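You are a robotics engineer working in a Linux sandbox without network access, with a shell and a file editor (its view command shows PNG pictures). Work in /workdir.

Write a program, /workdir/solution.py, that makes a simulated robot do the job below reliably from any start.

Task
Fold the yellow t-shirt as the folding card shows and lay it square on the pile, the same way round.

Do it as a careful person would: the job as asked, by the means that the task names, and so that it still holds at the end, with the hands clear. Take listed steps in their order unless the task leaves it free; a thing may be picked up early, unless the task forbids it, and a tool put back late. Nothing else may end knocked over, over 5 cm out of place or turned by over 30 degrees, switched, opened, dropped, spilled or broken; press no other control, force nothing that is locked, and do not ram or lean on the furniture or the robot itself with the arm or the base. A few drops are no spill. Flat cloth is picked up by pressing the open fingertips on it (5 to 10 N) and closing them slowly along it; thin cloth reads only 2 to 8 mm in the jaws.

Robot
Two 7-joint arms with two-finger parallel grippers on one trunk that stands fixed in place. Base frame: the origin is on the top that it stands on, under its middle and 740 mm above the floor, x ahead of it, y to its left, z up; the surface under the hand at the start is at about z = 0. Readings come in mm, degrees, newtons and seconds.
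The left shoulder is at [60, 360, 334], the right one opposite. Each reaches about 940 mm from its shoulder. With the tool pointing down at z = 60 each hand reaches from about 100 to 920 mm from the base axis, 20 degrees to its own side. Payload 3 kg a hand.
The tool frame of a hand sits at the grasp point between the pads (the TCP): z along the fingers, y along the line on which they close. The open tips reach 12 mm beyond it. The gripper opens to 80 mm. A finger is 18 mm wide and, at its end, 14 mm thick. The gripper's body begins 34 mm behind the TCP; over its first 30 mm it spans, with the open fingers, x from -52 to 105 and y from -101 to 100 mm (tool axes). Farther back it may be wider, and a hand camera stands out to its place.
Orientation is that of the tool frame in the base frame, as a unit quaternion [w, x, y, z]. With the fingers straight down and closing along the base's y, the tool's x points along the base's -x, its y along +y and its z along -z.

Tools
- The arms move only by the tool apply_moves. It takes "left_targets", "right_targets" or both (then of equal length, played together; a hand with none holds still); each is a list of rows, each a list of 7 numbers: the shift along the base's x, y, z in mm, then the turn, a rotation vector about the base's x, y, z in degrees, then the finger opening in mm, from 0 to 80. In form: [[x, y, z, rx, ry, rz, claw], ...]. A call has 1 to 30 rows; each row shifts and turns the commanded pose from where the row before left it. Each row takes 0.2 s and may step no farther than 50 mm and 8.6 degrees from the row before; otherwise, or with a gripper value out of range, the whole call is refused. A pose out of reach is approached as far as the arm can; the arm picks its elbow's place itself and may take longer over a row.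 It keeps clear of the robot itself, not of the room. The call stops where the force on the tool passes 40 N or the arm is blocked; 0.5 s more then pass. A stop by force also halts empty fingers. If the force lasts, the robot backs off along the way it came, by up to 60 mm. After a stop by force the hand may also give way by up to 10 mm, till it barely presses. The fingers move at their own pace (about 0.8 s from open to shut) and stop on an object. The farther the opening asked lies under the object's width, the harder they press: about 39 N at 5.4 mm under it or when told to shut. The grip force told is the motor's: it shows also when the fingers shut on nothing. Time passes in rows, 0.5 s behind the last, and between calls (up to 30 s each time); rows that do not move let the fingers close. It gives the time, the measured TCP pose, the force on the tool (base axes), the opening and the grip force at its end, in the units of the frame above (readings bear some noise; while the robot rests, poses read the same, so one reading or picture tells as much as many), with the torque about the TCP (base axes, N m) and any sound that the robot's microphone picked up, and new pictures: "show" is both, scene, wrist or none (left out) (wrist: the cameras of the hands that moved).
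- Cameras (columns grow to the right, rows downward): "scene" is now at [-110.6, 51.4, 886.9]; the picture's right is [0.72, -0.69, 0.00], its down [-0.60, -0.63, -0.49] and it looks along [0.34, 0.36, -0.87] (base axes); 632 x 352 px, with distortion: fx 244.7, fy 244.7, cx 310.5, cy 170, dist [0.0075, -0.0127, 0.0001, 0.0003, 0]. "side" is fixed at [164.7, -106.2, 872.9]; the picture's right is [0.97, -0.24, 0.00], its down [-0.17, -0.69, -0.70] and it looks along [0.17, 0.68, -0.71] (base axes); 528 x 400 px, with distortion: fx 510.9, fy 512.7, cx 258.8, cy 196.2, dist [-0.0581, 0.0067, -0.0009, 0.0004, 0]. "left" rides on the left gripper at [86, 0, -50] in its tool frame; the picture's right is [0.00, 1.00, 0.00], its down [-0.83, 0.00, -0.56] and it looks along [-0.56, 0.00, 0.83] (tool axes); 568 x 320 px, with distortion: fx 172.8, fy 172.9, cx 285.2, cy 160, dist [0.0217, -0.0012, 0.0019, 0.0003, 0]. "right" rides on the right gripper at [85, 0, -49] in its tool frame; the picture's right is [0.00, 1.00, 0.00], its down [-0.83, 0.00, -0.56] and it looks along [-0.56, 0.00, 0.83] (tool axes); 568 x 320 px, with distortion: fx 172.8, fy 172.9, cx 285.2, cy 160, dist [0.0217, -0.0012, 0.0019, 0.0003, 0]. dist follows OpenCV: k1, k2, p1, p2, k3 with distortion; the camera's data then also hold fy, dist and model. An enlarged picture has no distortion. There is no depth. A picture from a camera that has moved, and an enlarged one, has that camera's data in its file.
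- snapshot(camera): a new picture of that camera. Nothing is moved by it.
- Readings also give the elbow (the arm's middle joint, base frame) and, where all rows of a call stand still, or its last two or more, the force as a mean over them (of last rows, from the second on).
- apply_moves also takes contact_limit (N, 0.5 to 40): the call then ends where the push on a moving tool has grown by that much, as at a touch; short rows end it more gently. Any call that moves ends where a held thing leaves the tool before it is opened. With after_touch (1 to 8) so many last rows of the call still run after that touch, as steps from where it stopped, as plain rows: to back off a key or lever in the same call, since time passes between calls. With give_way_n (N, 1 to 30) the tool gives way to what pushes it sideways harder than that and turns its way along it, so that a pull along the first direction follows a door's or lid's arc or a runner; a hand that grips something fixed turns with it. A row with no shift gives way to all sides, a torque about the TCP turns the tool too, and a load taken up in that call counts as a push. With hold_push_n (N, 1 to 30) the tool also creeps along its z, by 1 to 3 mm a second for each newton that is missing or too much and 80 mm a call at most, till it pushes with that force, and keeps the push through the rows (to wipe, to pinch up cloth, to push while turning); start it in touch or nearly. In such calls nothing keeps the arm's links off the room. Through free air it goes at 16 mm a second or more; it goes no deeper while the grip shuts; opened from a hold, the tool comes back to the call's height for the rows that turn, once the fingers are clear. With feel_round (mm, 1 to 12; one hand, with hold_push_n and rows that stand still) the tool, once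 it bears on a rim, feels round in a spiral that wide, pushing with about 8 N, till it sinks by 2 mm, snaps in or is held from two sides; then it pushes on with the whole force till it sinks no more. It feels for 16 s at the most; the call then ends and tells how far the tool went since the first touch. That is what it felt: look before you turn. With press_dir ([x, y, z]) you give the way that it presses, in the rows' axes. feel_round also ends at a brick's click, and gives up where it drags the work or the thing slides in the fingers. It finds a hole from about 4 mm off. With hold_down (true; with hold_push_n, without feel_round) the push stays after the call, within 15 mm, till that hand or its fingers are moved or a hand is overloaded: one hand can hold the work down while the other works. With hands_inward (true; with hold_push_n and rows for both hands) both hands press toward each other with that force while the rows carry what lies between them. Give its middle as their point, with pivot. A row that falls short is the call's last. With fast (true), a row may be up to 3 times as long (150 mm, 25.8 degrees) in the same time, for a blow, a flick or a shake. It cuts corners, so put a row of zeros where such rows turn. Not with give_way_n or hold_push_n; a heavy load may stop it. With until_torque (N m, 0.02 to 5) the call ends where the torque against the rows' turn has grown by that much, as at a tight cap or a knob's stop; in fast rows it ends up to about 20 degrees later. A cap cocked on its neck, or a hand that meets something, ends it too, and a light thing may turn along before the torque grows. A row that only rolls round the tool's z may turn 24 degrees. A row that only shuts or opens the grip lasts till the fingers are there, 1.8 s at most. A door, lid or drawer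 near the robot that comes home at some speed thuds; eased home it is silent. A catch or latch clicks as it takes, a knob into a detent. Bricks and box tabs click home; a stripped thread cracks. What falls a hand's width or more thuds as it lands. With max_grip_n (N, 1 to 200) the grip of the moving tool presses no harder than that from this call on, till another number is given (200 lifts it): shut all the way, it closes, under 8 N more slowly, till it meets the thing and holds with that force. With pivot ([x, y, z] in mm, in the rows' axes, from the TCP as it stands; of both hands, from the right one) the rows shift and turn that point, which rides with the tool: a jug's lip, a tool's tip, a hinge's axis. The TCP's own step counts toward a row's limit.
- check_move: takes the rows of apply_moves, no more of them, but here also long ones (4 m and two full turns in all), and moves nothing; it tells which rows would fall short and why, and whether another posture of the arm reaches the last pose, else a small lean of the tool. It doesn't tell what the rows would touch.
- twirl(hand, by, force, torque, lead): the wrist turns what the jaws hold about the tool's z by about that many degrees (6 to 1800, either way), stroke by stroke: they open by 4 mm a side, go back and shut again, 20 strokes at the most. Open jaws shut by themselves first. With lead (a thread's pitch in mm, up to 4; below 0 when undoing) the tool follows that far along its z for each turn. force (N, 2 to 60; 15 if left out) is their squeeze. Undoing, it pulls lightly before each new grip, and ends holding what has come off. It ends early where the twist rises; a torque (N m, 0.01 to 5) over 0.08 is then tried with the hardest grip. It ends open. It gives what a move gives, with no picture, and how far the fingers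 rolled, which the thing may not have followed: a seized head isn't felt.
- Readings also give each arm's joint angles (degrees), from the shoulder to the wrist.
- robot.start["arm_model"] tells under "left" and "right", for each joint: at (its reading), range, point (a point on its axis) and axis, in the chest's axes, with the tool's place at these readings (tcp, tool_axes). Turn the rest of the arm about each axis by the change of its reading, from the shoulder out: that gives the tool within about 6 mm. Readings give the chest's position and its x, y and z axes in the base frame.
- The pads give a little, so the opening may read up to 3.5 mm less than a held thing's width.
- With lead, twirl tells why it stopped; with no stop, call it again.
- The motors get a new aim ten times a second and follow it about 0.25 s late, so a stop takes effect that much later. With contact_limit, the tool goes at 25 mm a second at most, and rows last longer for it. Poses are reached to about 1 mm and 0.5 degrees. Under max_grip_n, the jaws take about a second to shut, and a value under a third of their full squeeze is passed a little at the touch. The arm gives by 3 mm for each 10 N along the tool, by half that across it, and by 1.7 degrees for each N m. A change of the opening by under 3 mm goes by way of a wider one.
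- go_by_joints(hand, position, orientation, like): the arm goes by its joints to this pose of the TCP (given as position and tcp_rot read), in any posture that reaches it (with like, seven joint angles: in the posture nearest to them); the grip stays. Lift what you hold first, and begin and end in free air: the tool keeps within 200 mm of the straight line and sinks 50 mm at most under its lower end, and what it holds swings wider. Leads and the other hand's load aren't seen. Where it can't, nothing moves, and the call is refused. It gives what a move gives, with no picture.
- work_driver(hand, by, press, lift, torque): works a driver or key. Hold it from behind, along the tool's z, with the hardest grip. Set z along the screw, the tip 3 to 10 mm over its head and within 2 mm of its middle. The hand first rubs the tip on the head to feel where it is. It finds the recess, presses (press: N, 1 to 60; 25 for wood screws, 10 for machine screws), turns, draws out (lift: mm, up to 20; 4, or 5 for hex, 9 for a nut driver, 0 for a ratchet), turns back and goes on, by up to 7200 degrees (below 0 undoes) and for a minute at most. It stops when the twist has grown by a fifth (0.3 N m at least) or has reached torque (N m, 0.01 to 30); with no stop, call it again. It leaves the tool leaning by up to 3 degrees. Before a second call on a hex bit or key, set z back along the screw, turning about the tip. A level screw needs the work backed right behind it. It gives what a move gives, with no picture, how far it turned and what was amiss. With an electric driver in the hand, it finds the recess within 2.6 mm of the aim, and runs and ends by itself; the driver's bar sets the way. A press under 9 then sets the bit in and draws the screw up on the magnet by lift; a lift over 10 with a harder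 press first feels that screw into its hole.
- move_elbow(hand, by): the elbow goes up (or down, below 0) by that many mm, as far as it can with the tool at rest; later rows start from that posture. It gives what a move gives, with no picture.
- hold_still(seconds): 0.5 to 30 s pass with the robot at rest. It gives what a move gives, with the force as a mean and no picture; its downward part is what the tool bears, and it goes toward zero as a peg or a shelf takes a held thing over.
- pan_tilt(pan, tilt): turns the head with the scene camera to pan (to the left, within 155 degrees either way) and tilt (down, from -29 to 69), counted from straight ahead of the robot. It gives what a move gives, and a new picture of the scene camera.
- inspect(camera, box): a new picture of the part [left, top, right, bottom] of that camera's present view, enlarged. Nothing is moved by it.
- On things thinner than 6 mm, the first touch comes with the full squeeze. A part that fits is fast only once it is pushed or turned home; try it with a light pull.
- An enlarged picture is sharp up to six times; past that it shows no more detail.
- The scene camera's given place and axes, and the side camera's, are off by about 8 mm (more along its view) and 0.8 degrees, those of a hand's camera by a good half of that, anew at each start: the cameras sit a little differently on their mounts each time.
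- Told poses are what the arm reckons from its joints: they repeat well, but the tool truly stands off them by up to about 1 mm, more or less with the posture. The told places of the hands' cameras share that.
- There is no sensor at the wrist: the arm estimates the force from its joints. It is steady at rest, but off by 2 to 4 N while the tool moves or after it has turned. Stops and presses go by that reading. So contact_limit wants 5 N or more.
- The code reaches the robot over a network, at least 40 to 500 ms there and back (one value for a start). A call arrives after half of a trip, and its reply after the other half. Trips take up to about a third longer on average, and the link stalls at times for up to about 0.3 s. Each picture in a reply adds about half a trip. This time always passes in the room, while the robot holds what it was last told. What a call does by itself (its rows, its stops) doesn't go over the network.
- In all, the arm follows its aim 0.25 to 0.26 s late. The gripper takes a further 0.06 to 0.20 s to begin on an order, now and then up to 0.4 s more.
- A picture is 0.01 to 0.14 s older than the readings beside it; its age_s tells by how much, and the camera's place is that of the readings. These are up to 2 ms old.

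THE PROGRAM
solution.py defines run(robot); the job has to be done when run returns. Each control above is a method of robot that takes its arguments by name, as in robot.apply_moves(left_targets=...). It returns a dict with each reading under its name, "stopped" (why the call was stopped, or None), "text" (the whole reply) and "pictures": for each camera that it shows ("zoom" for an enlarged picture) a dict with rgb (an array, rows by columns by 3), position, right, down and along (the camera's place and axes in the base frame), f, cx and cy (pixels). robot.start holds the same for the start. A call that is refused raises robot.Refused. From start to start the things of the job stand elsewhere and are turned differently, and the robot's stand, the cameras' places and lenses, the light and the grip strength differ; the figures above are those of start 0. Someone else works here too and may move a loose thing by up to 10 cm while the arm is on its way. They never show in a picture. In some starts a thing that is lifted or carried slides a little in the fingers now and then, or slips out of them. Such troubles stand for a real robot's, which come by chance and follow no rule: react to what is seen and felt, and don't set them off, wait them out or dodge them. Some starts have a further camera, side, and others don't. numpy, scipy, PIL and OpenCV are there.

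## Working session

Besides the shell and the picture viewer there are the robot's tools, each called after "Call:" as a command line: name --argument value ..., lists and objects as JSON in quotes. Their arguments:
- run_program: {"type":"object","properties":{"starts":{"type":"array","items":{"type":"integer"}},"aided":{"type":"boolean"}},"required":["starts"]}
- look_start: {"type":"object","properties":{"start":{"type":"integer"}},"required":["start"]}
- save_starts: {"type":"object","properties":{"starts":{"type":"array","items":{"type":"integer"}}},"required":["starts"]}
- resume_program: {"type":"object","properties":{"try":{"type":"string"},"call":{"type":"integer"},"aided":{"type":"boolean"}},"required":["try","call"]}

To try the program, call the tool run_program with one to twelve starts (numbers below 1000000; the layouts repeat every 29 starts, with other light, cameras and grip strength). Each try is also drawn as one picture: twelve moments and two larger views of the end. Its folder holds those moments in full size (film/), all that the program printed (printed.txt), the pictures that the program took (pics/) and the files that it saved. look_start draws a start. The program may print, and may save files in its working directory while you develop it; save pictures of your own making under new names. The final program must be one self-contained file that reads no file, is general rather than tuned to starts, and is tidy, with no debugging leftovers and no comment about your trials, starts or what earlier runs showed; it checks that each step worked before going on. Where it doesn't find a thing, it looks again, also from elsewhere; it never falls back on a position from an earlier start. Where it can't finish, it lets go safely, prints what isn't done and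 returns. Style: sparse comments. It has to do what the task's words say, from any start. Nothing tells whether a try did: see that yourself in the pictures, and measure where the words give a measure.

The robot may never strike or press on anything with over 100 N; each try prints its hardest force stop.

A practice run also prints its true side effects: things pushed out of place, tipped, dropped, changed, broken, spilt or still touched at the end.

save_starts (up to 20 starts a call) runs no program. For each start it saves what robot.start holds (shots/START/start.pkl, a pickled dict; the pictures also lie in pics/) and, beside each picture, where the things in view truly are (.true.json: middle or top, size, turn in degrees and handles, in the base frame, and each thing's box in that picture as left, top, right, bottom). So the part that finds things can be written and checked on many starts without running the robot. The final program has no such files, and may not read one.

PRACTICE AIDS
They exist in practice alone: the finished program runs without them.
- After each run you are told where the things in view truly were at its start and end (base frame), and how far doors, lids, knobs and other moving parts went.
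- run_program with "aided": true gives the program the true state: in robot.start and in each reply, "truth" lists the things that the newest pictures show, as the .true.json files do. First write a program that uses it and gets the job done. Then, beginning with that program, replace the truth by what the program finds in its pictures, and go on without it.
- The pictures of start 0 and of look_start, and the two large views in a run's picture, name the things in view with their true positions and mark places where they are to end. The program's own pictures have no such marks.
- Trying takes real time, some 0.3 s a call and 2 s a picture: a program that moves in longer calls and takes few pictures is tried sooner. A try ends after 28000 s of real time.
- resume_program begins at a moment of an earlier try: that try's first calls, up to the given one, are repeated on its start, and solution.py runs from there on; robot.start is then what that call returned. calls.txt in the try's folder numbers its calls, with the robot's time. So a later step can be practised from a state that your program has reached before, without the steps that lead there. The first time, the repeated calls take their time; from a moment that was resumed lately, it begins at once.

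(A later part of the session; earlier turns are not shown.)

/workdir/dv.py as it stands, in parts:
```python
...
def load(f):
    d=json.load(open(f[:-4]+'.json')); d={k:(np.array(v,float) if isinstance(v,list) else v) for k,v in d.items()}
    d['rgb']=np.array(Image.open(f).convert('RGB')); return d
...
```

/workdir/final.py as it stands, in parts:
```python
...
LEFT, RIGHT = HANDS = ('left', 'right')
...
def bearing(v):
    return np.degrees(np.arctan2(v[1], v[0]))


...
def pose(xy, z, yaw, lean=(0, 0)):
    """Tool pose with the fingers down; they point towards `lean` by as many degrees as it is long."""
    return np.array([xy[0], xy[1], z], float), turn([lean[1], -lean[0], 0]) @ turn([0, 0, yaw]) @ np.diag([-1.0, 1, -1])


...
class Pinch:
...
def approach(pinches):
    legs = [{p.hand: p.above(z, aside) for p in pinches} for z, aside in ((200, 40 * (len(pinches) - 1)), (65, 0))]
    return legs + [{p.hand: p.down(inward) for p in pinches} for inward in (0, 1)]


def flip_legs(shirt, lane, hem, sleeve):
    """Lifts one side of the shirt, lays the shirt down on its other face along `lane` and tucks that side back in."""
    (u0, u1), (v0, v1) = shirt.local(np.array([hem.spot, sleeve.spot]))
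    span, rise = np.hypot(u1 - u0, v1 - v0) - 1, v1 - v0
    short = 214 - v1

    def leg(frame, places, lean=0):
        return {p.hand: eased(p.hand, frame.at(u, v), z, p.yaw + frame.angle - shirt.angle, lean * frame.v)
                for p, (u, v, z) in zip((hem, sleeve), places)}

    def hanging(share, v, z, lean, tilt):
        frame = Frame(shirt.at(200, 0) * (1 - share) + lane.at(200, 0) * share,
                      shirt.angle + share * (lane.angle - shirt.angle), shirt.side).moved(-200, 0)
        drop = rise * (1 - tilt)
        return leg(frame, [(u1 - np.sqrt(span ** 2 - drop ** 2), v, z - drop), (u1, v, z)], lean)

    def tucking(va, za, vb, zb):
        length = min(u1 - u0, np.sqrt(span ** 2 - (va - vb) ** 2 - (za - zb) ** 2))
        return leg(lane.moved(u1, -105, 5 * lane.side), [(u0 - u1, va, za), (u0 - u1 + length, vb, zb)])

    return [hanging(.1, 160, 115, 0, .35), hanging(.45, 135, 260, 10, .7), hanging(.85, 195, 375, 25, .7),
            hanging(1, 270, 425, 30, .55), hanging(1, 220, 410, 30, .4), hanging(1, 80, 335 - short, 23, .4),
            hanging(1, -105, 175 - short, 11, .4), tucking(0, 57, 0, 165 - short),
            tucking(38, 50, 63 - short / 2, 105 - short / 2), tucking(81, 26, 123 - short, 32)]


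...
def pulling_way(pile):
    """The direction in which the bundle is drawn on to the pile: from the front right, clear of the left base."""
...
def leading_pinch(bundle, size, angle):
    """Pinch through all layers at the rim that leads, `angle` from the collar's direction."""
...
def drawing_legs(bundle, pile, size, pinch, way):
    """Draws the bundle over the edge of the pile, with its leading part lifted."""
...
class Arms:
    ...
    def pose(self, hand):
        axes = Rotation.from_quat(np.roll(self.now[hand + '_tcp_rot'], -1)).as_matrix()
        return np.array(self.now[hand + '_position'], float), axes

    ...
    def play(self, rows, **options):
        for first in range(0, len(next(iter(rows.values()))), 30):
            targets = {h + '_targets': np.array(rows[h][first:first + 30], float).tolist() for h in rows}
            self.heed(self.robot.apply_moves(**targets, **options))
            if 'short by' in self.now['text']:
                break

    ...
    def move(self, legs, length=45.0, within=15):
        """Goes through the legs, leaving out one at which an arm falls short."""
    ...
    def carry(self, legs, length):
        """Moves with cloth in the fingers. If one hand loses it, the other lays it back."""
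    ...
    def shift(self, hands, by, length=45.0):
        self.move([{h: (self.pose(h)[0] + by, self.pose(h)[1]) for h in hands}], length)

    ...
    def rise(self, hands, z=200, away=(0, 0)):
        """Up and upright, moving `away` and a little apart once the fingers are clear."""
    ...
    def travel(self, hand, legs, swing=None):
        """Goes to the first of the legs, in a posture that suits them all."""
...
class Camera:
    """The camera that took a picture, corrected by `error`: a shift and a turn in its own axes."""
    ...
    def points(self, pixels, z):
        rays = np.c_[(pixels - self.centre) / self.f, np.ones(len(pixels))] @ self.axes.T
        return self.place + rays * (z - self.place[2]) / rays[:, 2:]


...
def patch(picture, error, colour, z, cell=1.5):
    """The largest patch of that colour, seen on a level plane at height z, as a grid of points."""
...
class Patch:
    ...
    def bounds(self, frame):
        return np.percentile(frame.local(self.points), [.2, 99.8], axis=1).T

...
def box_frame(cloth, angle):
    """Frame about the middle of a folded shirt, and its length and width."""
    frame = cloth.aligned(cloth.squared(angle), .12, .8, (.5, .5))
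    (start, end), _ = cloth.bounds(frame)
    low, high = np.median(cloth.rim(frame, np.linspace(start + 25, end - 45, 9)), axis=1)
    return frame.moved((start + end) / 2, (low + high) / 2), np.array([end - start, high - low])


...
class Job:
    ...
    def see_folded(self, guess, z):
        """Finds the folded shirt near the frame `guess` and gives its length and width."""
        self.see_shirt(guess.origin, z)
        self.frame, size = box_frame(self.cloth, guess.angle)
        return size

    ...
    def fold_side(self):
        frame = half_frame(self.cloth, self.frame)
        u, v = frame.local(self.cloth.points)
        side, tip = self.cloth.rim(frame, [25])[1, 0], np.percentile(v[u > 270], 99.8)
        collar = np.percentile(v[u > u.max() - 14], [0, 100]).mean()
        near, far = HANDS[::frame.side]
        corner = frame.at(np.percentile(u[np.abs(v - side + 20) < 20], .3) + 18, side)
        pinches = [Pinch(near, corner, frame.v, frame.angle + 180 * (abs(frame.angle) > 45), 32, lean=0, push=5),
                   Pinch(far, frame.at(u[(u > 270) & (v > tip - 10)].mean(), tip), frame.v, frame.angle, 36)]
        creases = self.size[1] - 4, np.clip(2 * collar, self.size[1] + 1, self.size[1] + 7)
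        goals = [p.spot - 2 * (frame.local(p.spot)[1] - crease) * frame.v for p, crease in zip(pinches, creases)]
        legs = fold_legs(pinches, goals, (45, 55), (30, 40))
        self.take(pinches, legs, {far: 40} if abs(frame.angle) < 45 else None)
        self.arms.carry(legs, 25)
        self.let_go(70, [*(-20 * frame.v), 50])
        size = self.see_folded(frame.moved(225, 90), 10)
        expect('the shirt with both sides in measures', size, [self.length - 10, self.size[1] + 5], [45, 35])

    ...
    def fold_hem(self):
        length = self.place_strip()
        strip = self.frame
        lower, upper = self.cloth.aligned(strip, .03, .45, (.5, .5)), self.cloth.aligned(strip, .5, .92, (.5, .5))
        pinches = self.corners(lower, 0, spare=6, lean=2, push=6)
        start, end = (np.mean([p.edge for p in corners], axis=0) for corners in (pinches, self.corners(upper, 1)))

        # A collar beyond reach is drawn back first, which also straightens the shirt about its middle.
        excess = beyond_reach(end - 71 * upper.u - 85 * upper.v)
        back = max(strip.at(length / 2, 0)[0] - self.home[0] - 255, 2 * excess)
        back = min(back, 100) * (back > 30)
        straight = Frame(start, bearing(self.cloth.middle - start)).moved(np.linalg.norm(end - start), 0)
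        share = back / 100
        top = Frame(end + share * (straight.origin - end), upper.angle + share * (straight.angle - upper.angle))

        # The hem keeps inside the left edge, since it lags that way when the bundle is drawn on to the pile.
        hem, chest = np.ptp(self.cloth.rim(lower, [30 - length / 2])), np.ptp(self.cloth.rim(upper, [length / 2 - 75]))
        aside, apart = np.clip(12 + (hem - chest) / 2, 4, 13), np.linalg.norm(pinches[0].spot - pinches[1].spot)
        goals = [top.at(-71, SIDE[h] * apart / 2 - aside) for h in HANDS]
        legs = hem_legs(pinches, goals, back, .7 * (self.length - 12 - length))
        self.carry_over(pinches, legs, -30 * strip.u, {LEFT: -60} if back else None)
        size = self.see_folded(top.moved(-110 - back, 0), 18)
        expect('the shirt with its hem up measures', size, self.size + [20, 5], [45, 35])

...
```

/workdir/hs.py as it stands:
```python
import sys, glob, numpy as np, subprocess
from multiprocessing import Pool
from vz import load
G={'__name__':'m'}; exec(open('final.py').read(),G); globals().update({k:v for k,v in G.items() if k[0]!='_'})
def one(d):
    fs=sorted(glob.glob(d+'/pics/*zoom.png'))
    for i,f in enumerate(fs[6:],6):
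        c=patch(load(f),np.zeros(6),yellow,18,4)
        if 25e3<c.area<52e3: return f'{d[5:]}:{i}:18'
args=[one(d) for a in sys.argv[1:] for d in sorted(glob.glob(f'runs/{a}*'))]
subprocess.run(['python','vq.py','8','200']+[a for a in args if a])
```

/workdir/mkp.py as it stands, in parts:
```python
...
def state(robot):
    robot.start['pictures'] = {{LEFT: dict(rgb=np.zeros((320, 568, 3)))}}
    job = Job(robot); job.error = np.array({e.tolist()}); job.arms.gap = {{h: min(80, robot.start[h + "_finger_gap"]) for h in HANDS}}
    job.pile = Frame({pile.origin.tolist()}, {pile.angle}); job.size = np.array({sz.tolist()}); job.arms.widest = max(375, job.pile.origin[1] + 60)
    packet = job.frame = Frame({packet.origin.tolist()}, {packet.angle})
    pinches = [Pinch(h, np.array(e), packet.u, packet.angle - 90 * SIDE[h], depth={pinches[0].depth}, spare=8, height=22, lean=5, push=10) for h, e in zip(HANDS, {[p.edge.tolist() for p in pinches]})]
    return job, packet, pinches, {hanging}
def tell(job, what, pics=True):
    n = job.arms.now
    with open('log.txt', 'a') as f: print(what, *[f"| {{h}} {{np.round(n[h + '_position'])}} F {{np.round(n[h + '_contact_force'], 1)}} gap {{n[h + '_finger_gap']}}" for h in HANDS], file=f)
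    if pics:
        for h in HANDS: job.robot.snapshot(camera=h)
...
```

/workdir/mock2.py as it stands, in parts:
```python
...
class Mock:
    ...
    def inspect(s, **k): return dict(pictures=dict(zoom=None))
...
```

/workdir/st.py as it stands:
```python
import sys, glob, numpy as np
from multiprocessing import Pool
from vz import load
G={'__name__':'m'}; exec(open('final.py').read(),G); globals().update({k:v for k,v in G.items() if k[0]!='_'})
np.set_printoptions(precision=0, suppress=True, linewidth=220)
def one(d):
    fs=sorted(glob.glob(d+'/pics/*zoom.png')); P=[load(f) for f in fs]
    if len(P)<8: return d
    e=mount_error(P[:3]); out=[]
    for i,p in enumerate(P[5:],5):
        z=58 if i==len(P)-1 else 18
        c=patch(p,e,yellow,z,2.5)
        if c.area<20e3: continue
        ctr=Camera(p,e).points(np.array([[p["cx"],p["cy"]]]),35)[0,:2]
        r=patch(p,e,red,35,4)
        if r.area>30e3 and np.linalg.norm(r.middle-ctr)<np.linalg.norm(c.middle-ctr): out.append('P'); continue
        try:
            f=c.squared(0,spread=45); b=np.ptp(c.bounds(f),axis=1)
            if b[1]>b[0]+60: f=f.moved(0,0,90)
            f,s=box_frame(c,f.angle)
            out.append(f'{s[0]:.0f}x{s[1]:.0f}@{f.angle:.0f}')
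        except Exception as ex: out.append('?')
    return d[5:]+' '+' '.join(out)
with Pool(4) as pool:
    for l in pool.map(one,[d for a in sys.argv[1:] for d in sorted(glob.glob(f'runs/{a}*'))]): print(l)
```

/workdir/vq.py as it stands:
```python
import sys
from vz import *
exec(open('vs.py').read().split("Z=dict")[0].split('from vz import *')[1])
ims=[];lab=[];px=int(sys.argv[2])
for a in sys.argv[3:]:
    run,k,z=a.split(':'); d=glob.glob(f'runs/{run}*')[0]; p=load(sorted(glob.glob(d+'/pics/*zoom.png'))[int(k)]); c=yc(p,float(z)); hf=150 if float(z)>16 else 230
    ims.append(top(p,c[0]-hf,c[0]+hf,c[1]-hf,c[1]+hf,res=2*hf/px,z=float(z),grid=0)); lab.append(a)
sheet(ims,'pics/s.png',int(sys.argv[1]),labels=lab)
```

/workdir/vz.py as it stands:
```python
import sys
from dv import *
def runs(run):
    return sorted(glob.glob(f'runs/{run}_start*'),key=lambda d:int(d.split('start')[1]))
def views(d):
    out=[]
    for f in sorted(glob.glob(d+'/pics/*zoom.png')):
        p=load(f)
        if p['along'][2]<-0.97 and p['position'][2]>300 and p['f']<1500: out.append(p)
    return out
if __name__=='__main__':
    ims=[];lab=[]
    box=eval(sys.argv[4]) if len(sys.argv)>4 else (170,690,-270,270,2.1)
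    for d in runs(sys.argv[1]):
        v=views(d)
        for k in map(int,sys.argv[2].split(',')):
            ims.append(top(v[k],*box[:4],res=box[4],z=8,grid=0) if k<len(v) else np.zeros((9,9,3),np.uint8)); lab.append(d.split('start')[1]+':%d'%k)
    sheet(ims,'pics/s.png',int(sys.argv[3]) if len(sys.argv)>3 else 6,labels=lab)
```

View /workdir/pics/s.png

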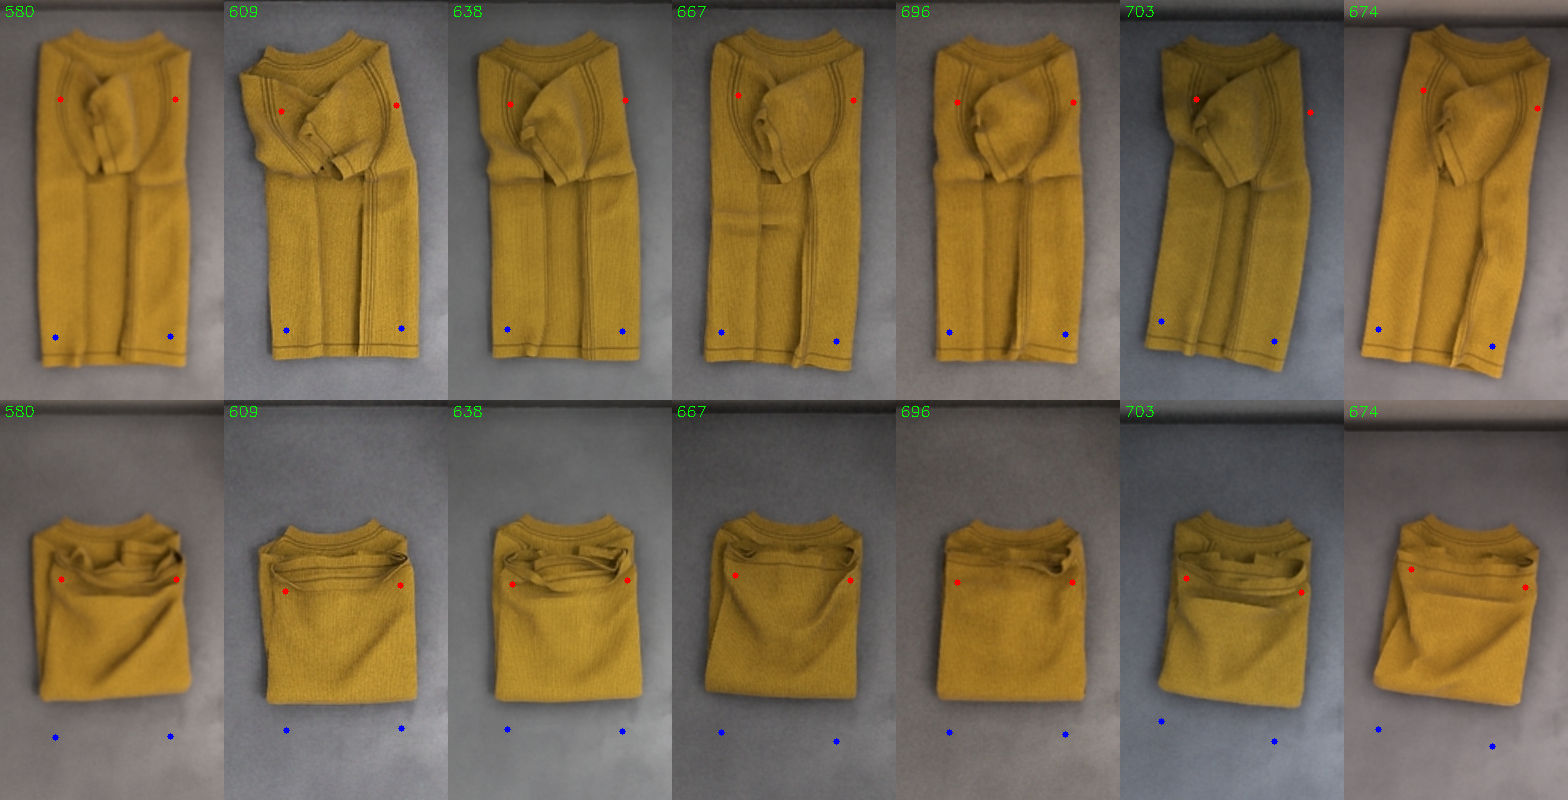

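```bash
cd /workdir && cat > p1.py <<'EOF'
def run(robot):
    job, packet, pinches, hanging = state(robot); A = job.arms
    pile, way = job.pile, pulling_way(job.pile)
    job.picture = robot.start_zoom
    job.cloth = patch(job.picture, job.error, yellow, 15)
    job.frame, size = box_frame(job.cloth, pile.angle)
    pinch = leading_pinch(job.frame, size, bearing(way) - pile.angle)
    pinch.lean = pinch.lean * LEAN / 9
    legs = drawing_legs(job.frame, pile, job.size, pinch, way)
    job.arms.travel(LEFT, approach([pinch]) + legs)
    shut = A.shut
    def loud(p):
        tell(job, 'pressed', False); shut(p); tell(job, 'shut', False)
    A.shut = loud
    A.pinch([pinch])
    A.carry(legs, 18)
    place, axes = A.pose(LEFT)
    A.move([{LEFT: (np.r_[place[:2], 64], axes)}], 10)
    A.gap[LEFT] = 50
    A.play({LEFT: [[*(pinch.out * 6), 0, 0, 0, 0, gap] for gap in (22, 36, 50)] + [[0] * 6 + [50]] * 2})
    A.shift([LEFT], [0, 0, 40], 25)
    A.rise([LEFT], away=(100, -60))
    job.see_folded(pile, 52)
    print(open('log.txt').read(), job.cloth.bounds(pile) * [-1, 1] - job.size[:, None] / 2)
_run = run
def run(robot):
    robot.start_zoom = robot.start['pictures'].get('zoom') or robot.inspect(camera=LEFT, box=[153, 25, 414, 249])['pictures']['zoom']
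    _run(robot)
LEAN = 13
EOF
python mkp.py 096_start696 088 p1.py | cut -c1-100
```

```text
[523.23156512 368.65710217] -1.7895708282436609 225.37748651919773 150.50920700554764 [(array([628.5
```

Call:
resume_program --try "096_start696" --call 118

```text
start 696: the program ran to its end; ended at 272 s after 13 calls; force stops 0; side effects: none; picture: runs/097_start696/film.png
truly, at the start (base frame, mm): yellow t-shirt middle [436.0, 451.0, 2.0], its own corners (two of the hem, then the upper outer ends) [[193.0, 600.0, 2.0], [217.0, 268.0, 2.0], [568.0, 207.0, 3.0], [533.0, 710.0, 3.0]], the middle of its top edge [638.0, 465.0, 2.0], 100% lying open; leaflet middle [689.0, -50.0, 133.0], turned -90.0 degrees; black thumb nut middle [436.0, -46.0, 70.0], turned -90.0 degrees; small wire guard middle [350.0, 40.0, 77.0], turned -90.0 degrees; cracked propeller middle [350.0, 40.0, 40.0], turned -70.0 degrees; folded red t-shirt middle [275.0, 783.0, 31.0], turned -83.0 degrees; exhaust fan middle [350.0, 40.0, 37.0], turned -90.0 degrees; folded blue t-shirt middle [287.0, 792.0, 10.0], turned -85.0 degrees; scrap tray middle [472.0, -200.0, 13.0], turned -90.0 degrees
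truly, at the end (base frame, mm): yellow t-shirt middle [272.0, 787.0, 54.0], its own corners (two of the hem, then the upper outer ends) [[361.0, 828.0, 51.0], [383.0, 790.0, 49.0], [301.0, 805.0, 63.0], [300.0, 747.0, 51.0]], the middle of its top edge [361.0, 827.0, 54.0], 27% lying open; folded red t-shirt middle [275.0, 783.0, 31.0], turned -83.0 degrees; folded blue t-shirt middle [287.0, 792.0, 10.0], turned -85.0 degrees; worm shaft middle [390.0, -640.0, 19.0], turned -90.0 degrees; shaft rest middle [390.0, -640.0, 11.0], turned -90.0 degrees
pressed | left [464. 599.  21.] F [-2.1 -0.9  9.1] gap 55.5 | right [ 400. -430.  400.] F [-0.1 -0.4  1. ] gap 50.0
shut | left [469. 572.  26.] F [0.8 0.9 2.4] gap 8.8 | right [ 400. -430.  400.] F [-0.2 -0.2  1. ] gap 50.0
 [[-7.67606755 10.60815756]
 [10.04827317 20.65827964]]
```

```bash
cd /workdir && cp final.py solution.py; python vq.py 2 450 096_start696:-1:52 097_start696:-1:52
```

```text
(no output)
```

View /workdir/pics/s.png

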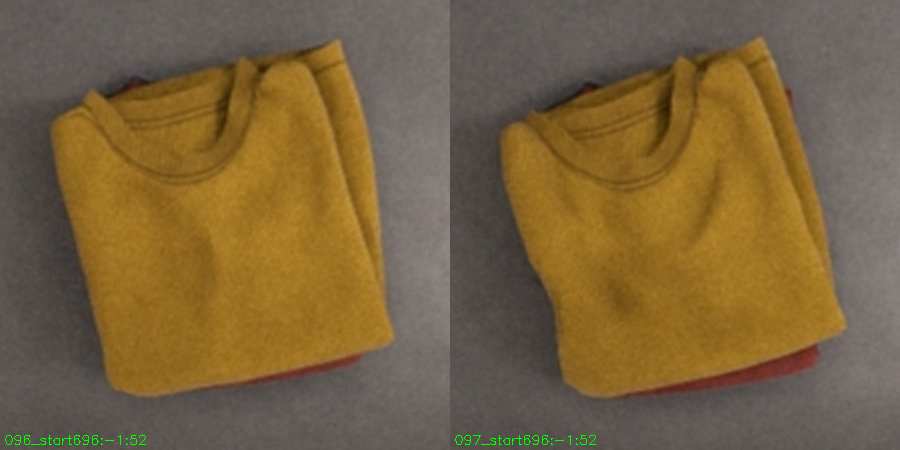

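```bash
cd /workdir && python hs.py 096 && cp pics/s.png pics/s1.png && python vq.py 8 200 $(for d in runs/096_*; do echo ${d#runs/}:-2:17; done) 096_start713:5:10 096_start713:6:10 096_start713:8:18 096_start708:7:18 && python -c "
import cv2,numpy as np
cv2.imwrite('pics/s.png',np.vstack([cv2.imread('pics/s1.png'),cv2.imread('pics/s.png')]))"
```

```text
Traceback (most recent call last):
  File "<string>", line 3, in <module>
    cv2.imwrite('pics/s.png',np.vstack([cv2.imread('pics/s1.png'),cv2.imread('pics/s.png')]))
                             ~~~~~~~~~^^^^^^^^^^^^^^^^^^^^^^^^^^^^^^^^^^^^^^^^^^^^^^^^^^^^^^
    return _nx.concatenate(arrs, 0, dtype=dtype, casting=casting)
           ~~~~~~~~~~~~~~~^^^^^^^^^^^^^^^^^^^^^^^^^^^^^^^^^^^^^^^
ValueError: all the input array dimensions except for the concatenation axis must match exactly, but along dimension 1, the array at index 0 has size 1600 and the array at index 1 has size 1608
```

View /workdir/pics/s.png

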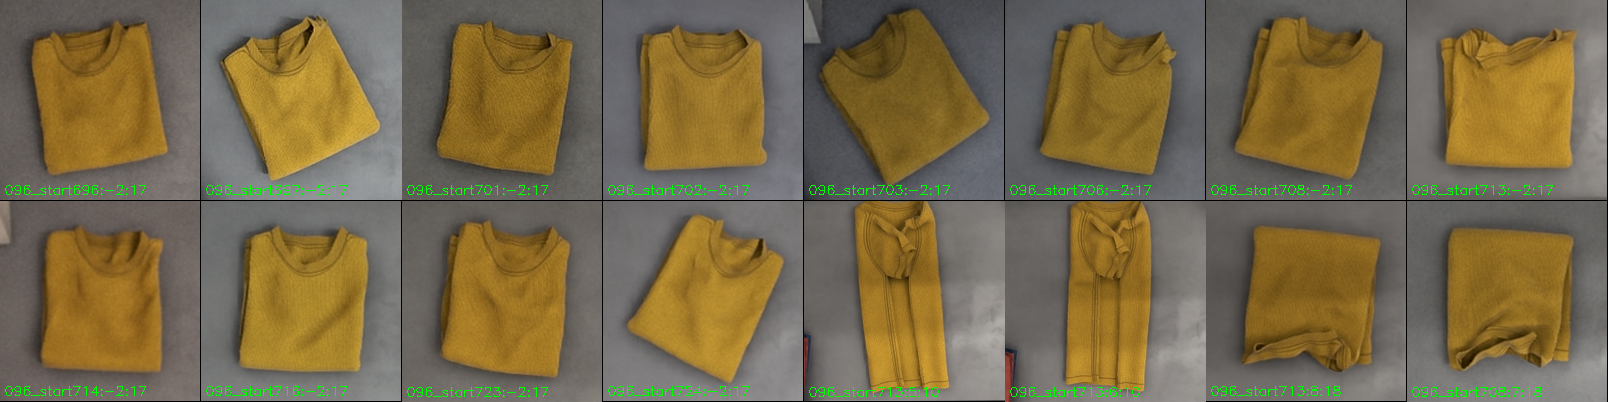

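```bash
cd /workdir && cat > hs2.py <<'EOF'
import sys, glob, numpy as np, subprocess
from vz import load
G={'__name__':'m'}; exec(open('final.py').read(),G); globals().update({k:v for k,v in G.items() if k[0]!='_'})
def one(d):
    fs=sorted(glob.glob(d+'/pics/*zoom.png')); idx=[]
    for i,f in enumerate(fs[6:],6):
        p=load(f); c=patch(p,np.zeros(6),yellow,18,5); r=patch(p,np.zeros(6),red,35,5)
        ctr=Camera(p,np.zeros(6)).points(np.array([[p["cx"],p["cy"]]]),35)[0,:2]
        if r.area>30e3 and np.linalg.norm(r.middle-ctr)<np.linalg.norm(c.middle-ctr): return [f'{d[5:]}:{i-2}:18', f'{d[5:]}:{i-1}:18']
args=[x for a in sys.argv[1:] for d in sorted(glob.glob(f'runs/{a}*')) for x in one(d)]
subprocess.run(['python','vq.py','6','260']+args)
EOF
python hs2.py 096; python st.py 096
```

```text
096_start696 426x175@86 397x178@1 225x181@-2 225x180@1 206x179@10 P 207x180@9 208x181@9 207x198@11
096_start697 428x171@2 401x178@1 230x177@4 207x175@1 P 205x178@25 210x178@24
096_start701 428x173@1 230x179@4 209x175@4 P 208x177@-9 211x179@-11
096_start702 430x169@1 416x174@2 218x177@8 204x177@2 P 208x179@1 208x179@3
096_start703 427x169@86 401x174@-4 231x176@-5 233x175@2 215x179@6 P 214x179@7 213x182@32 212x181@34
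096_start706 432x169@2 235x178@1 215x179@2 P 213x183@-9 211x180@-7
096_start708 429x172@2 236x183@1 204x181@-1 P 214x186@-13 217x180@-8
096_start713 427x176@5 419x178@-3 240x182@0 202x184@-5 P 201x187@-1 218x186@-2
096_start714 426x171@1 415x172@0 228x176@7 202x173@4 P 210x175@-0 213x184@3
096_start716 425x177@1 418x178@0 225x180@4 212x181@-2 P 212x183@-4 214x183@-2
096_start723 425x172@3 417x174@-1 230x180@4 212x178@2 P 218x177@-5 213x176@-4
096_start724 425x172@1 413x175@0 227x178@10 214x170@5 P 217x173@-26 215x180@-28
```

View /workdir/pics/s.png

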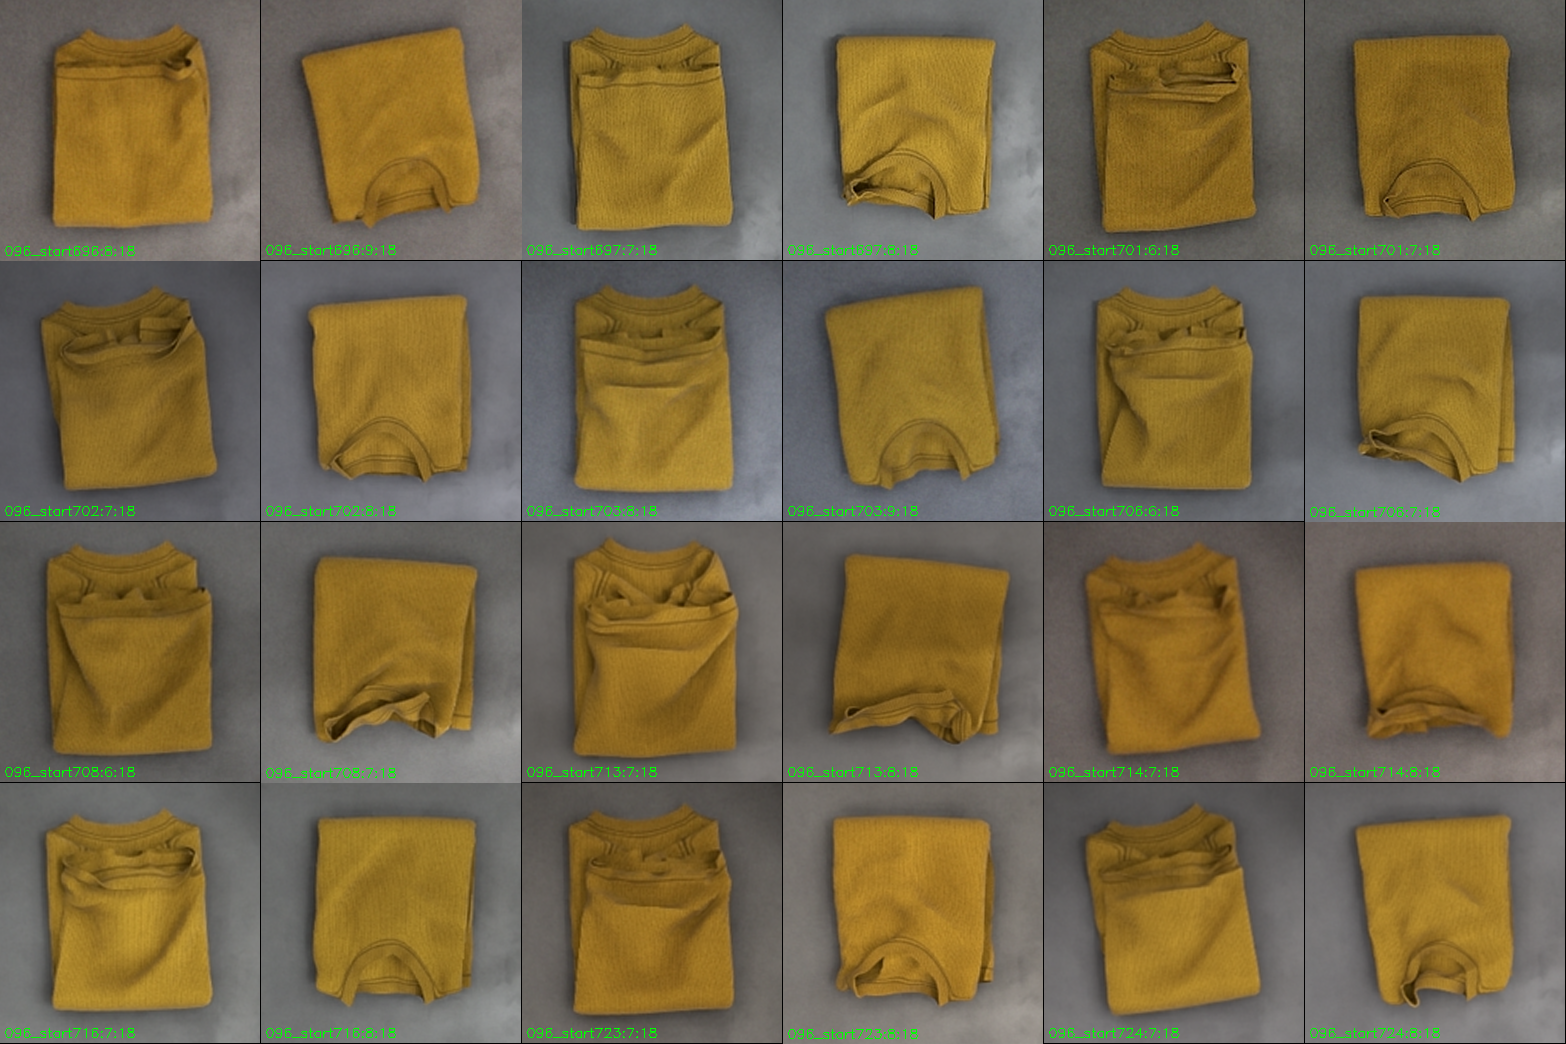

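```bash
cd /workdir && sed -e "s/return \[f'{d\[5:\]}:{i-2}:18', /return [/" -e "s/'6','260'/'9','170'/" hs2.py > hs3.py && python hs3.py 086 087 089 090
```

```text
(no output)
```

View /workdir/pics/s.png

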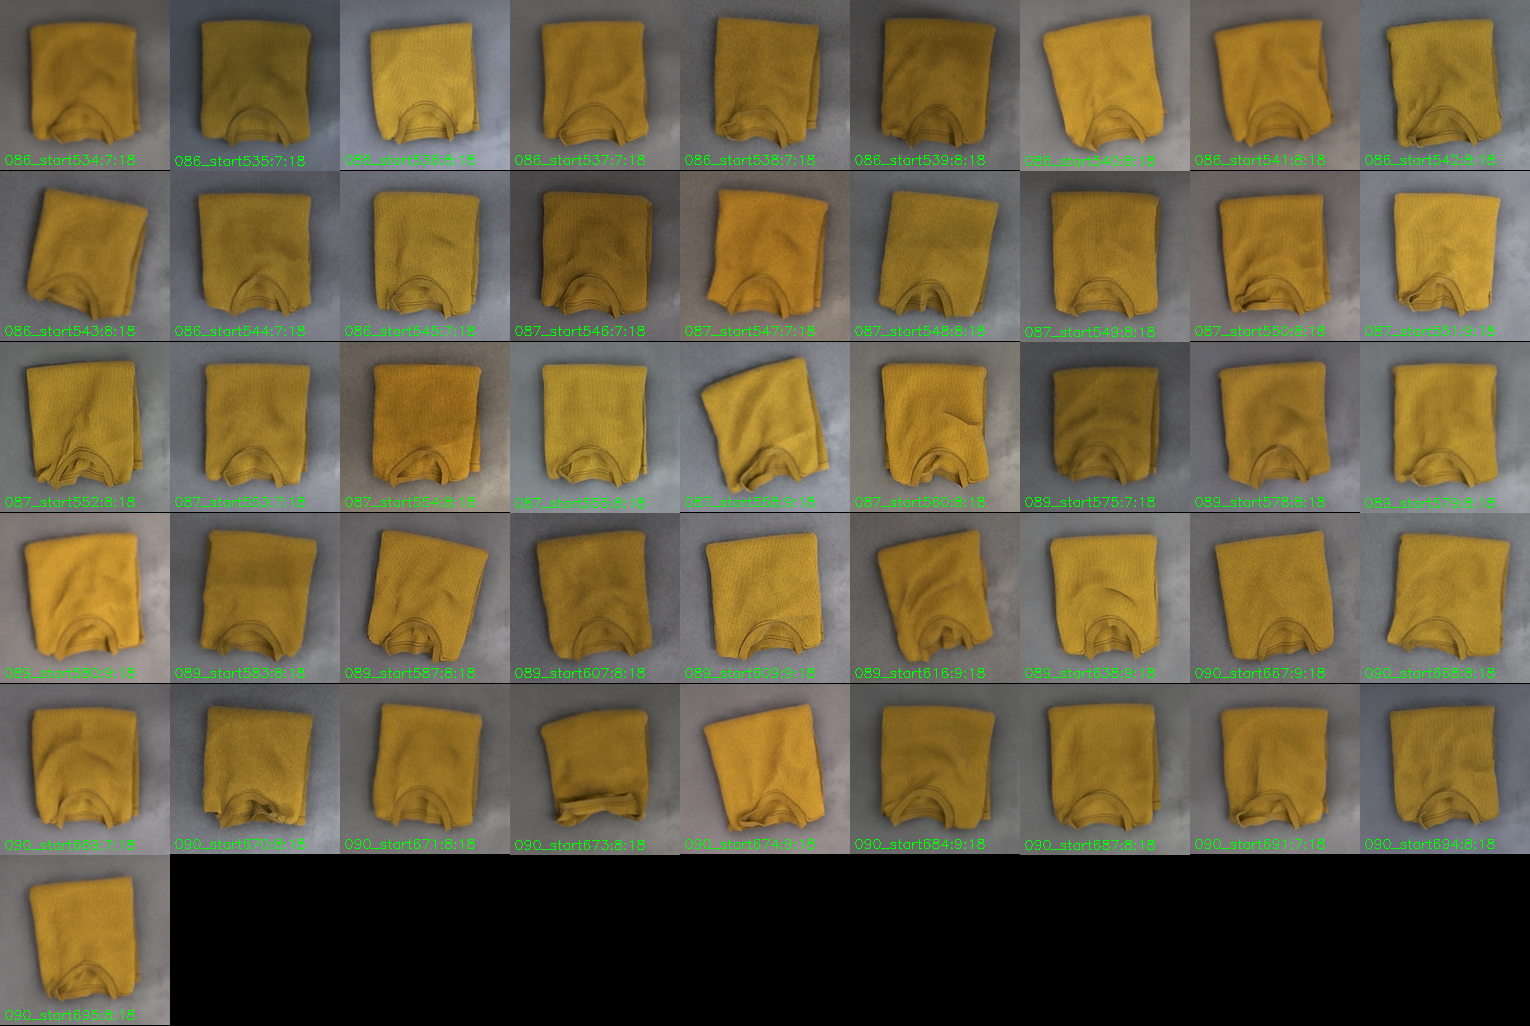

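```bash
cd /workdir && python - <<'EOF'
s=open('final.py').read()
for a,b in (("tucking(38, 50, 63 - short / 2, 105 - short / 2), tucking(81, 26, 123 - short, 32)]","tucking(37, 50, 62 - short / 2, 105 - short / 2), tucking(79, 26, 121 - short, 32)]"),
 ("creases = self.size[1] - 4, np.clip(2 * collar, self.size[1] + 1, self.size[1] + 7)","creases = self.size[1] - 1, np.clip(2 * collar, self.size[1] + 4, self.size[1] + 9)"),
 ("        aside, apart = np.clip(12 + (hem - chest) / 2, 4, 13), np.linalg.norm(pinches[0].spot - pinches[1].spot)\n",
  "        aside = np.clip(12 + (hem - chest) / 2, 4, 13) + 4 * share\n        apart = np.linalg.norm(pinches[0].spot - pinches[1].spot)\n")):
    assert s.count(a)==1,a
    s=s.replace(a,b)
open('final.py','w').write(s)
EOF
cp final.py solution.py; diff final_096.py final.py; awk 'length>120' final.py; python -m py_compile solution.py
```

```text
241c241
<             tucking(38, 50, 63 - short / 2, 105 - short / 2), tucking(81, 26, 123 - short, 32)]
---
>             tucking(37, 50, 62 - short / 2, 105 - short / 2), tucking(79, 26, 121 - short, 32)]
811c811
<         creases = self.size[1] - 4, np.clip(2 * collar, self.size[1] + 1, self.size[1] + 7)
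---
>         creases = self.size[1] - 1, np.clip(2 * collar, self.size[1] + 4, self.size[1] + 9)
849c849,850
<         aside, apart = np.clip(12 + (hem - chest) / 2, 4, 13), np.linalg.norm(pinches[0].spot - pinches[1].spot)
---
>         aside = np.clip(12 + (hem - chest) / 2, 4, 13) + 4 * share
>         apart = np.linalg.norm(pinches[0].spot - pinches[1].spot)
```

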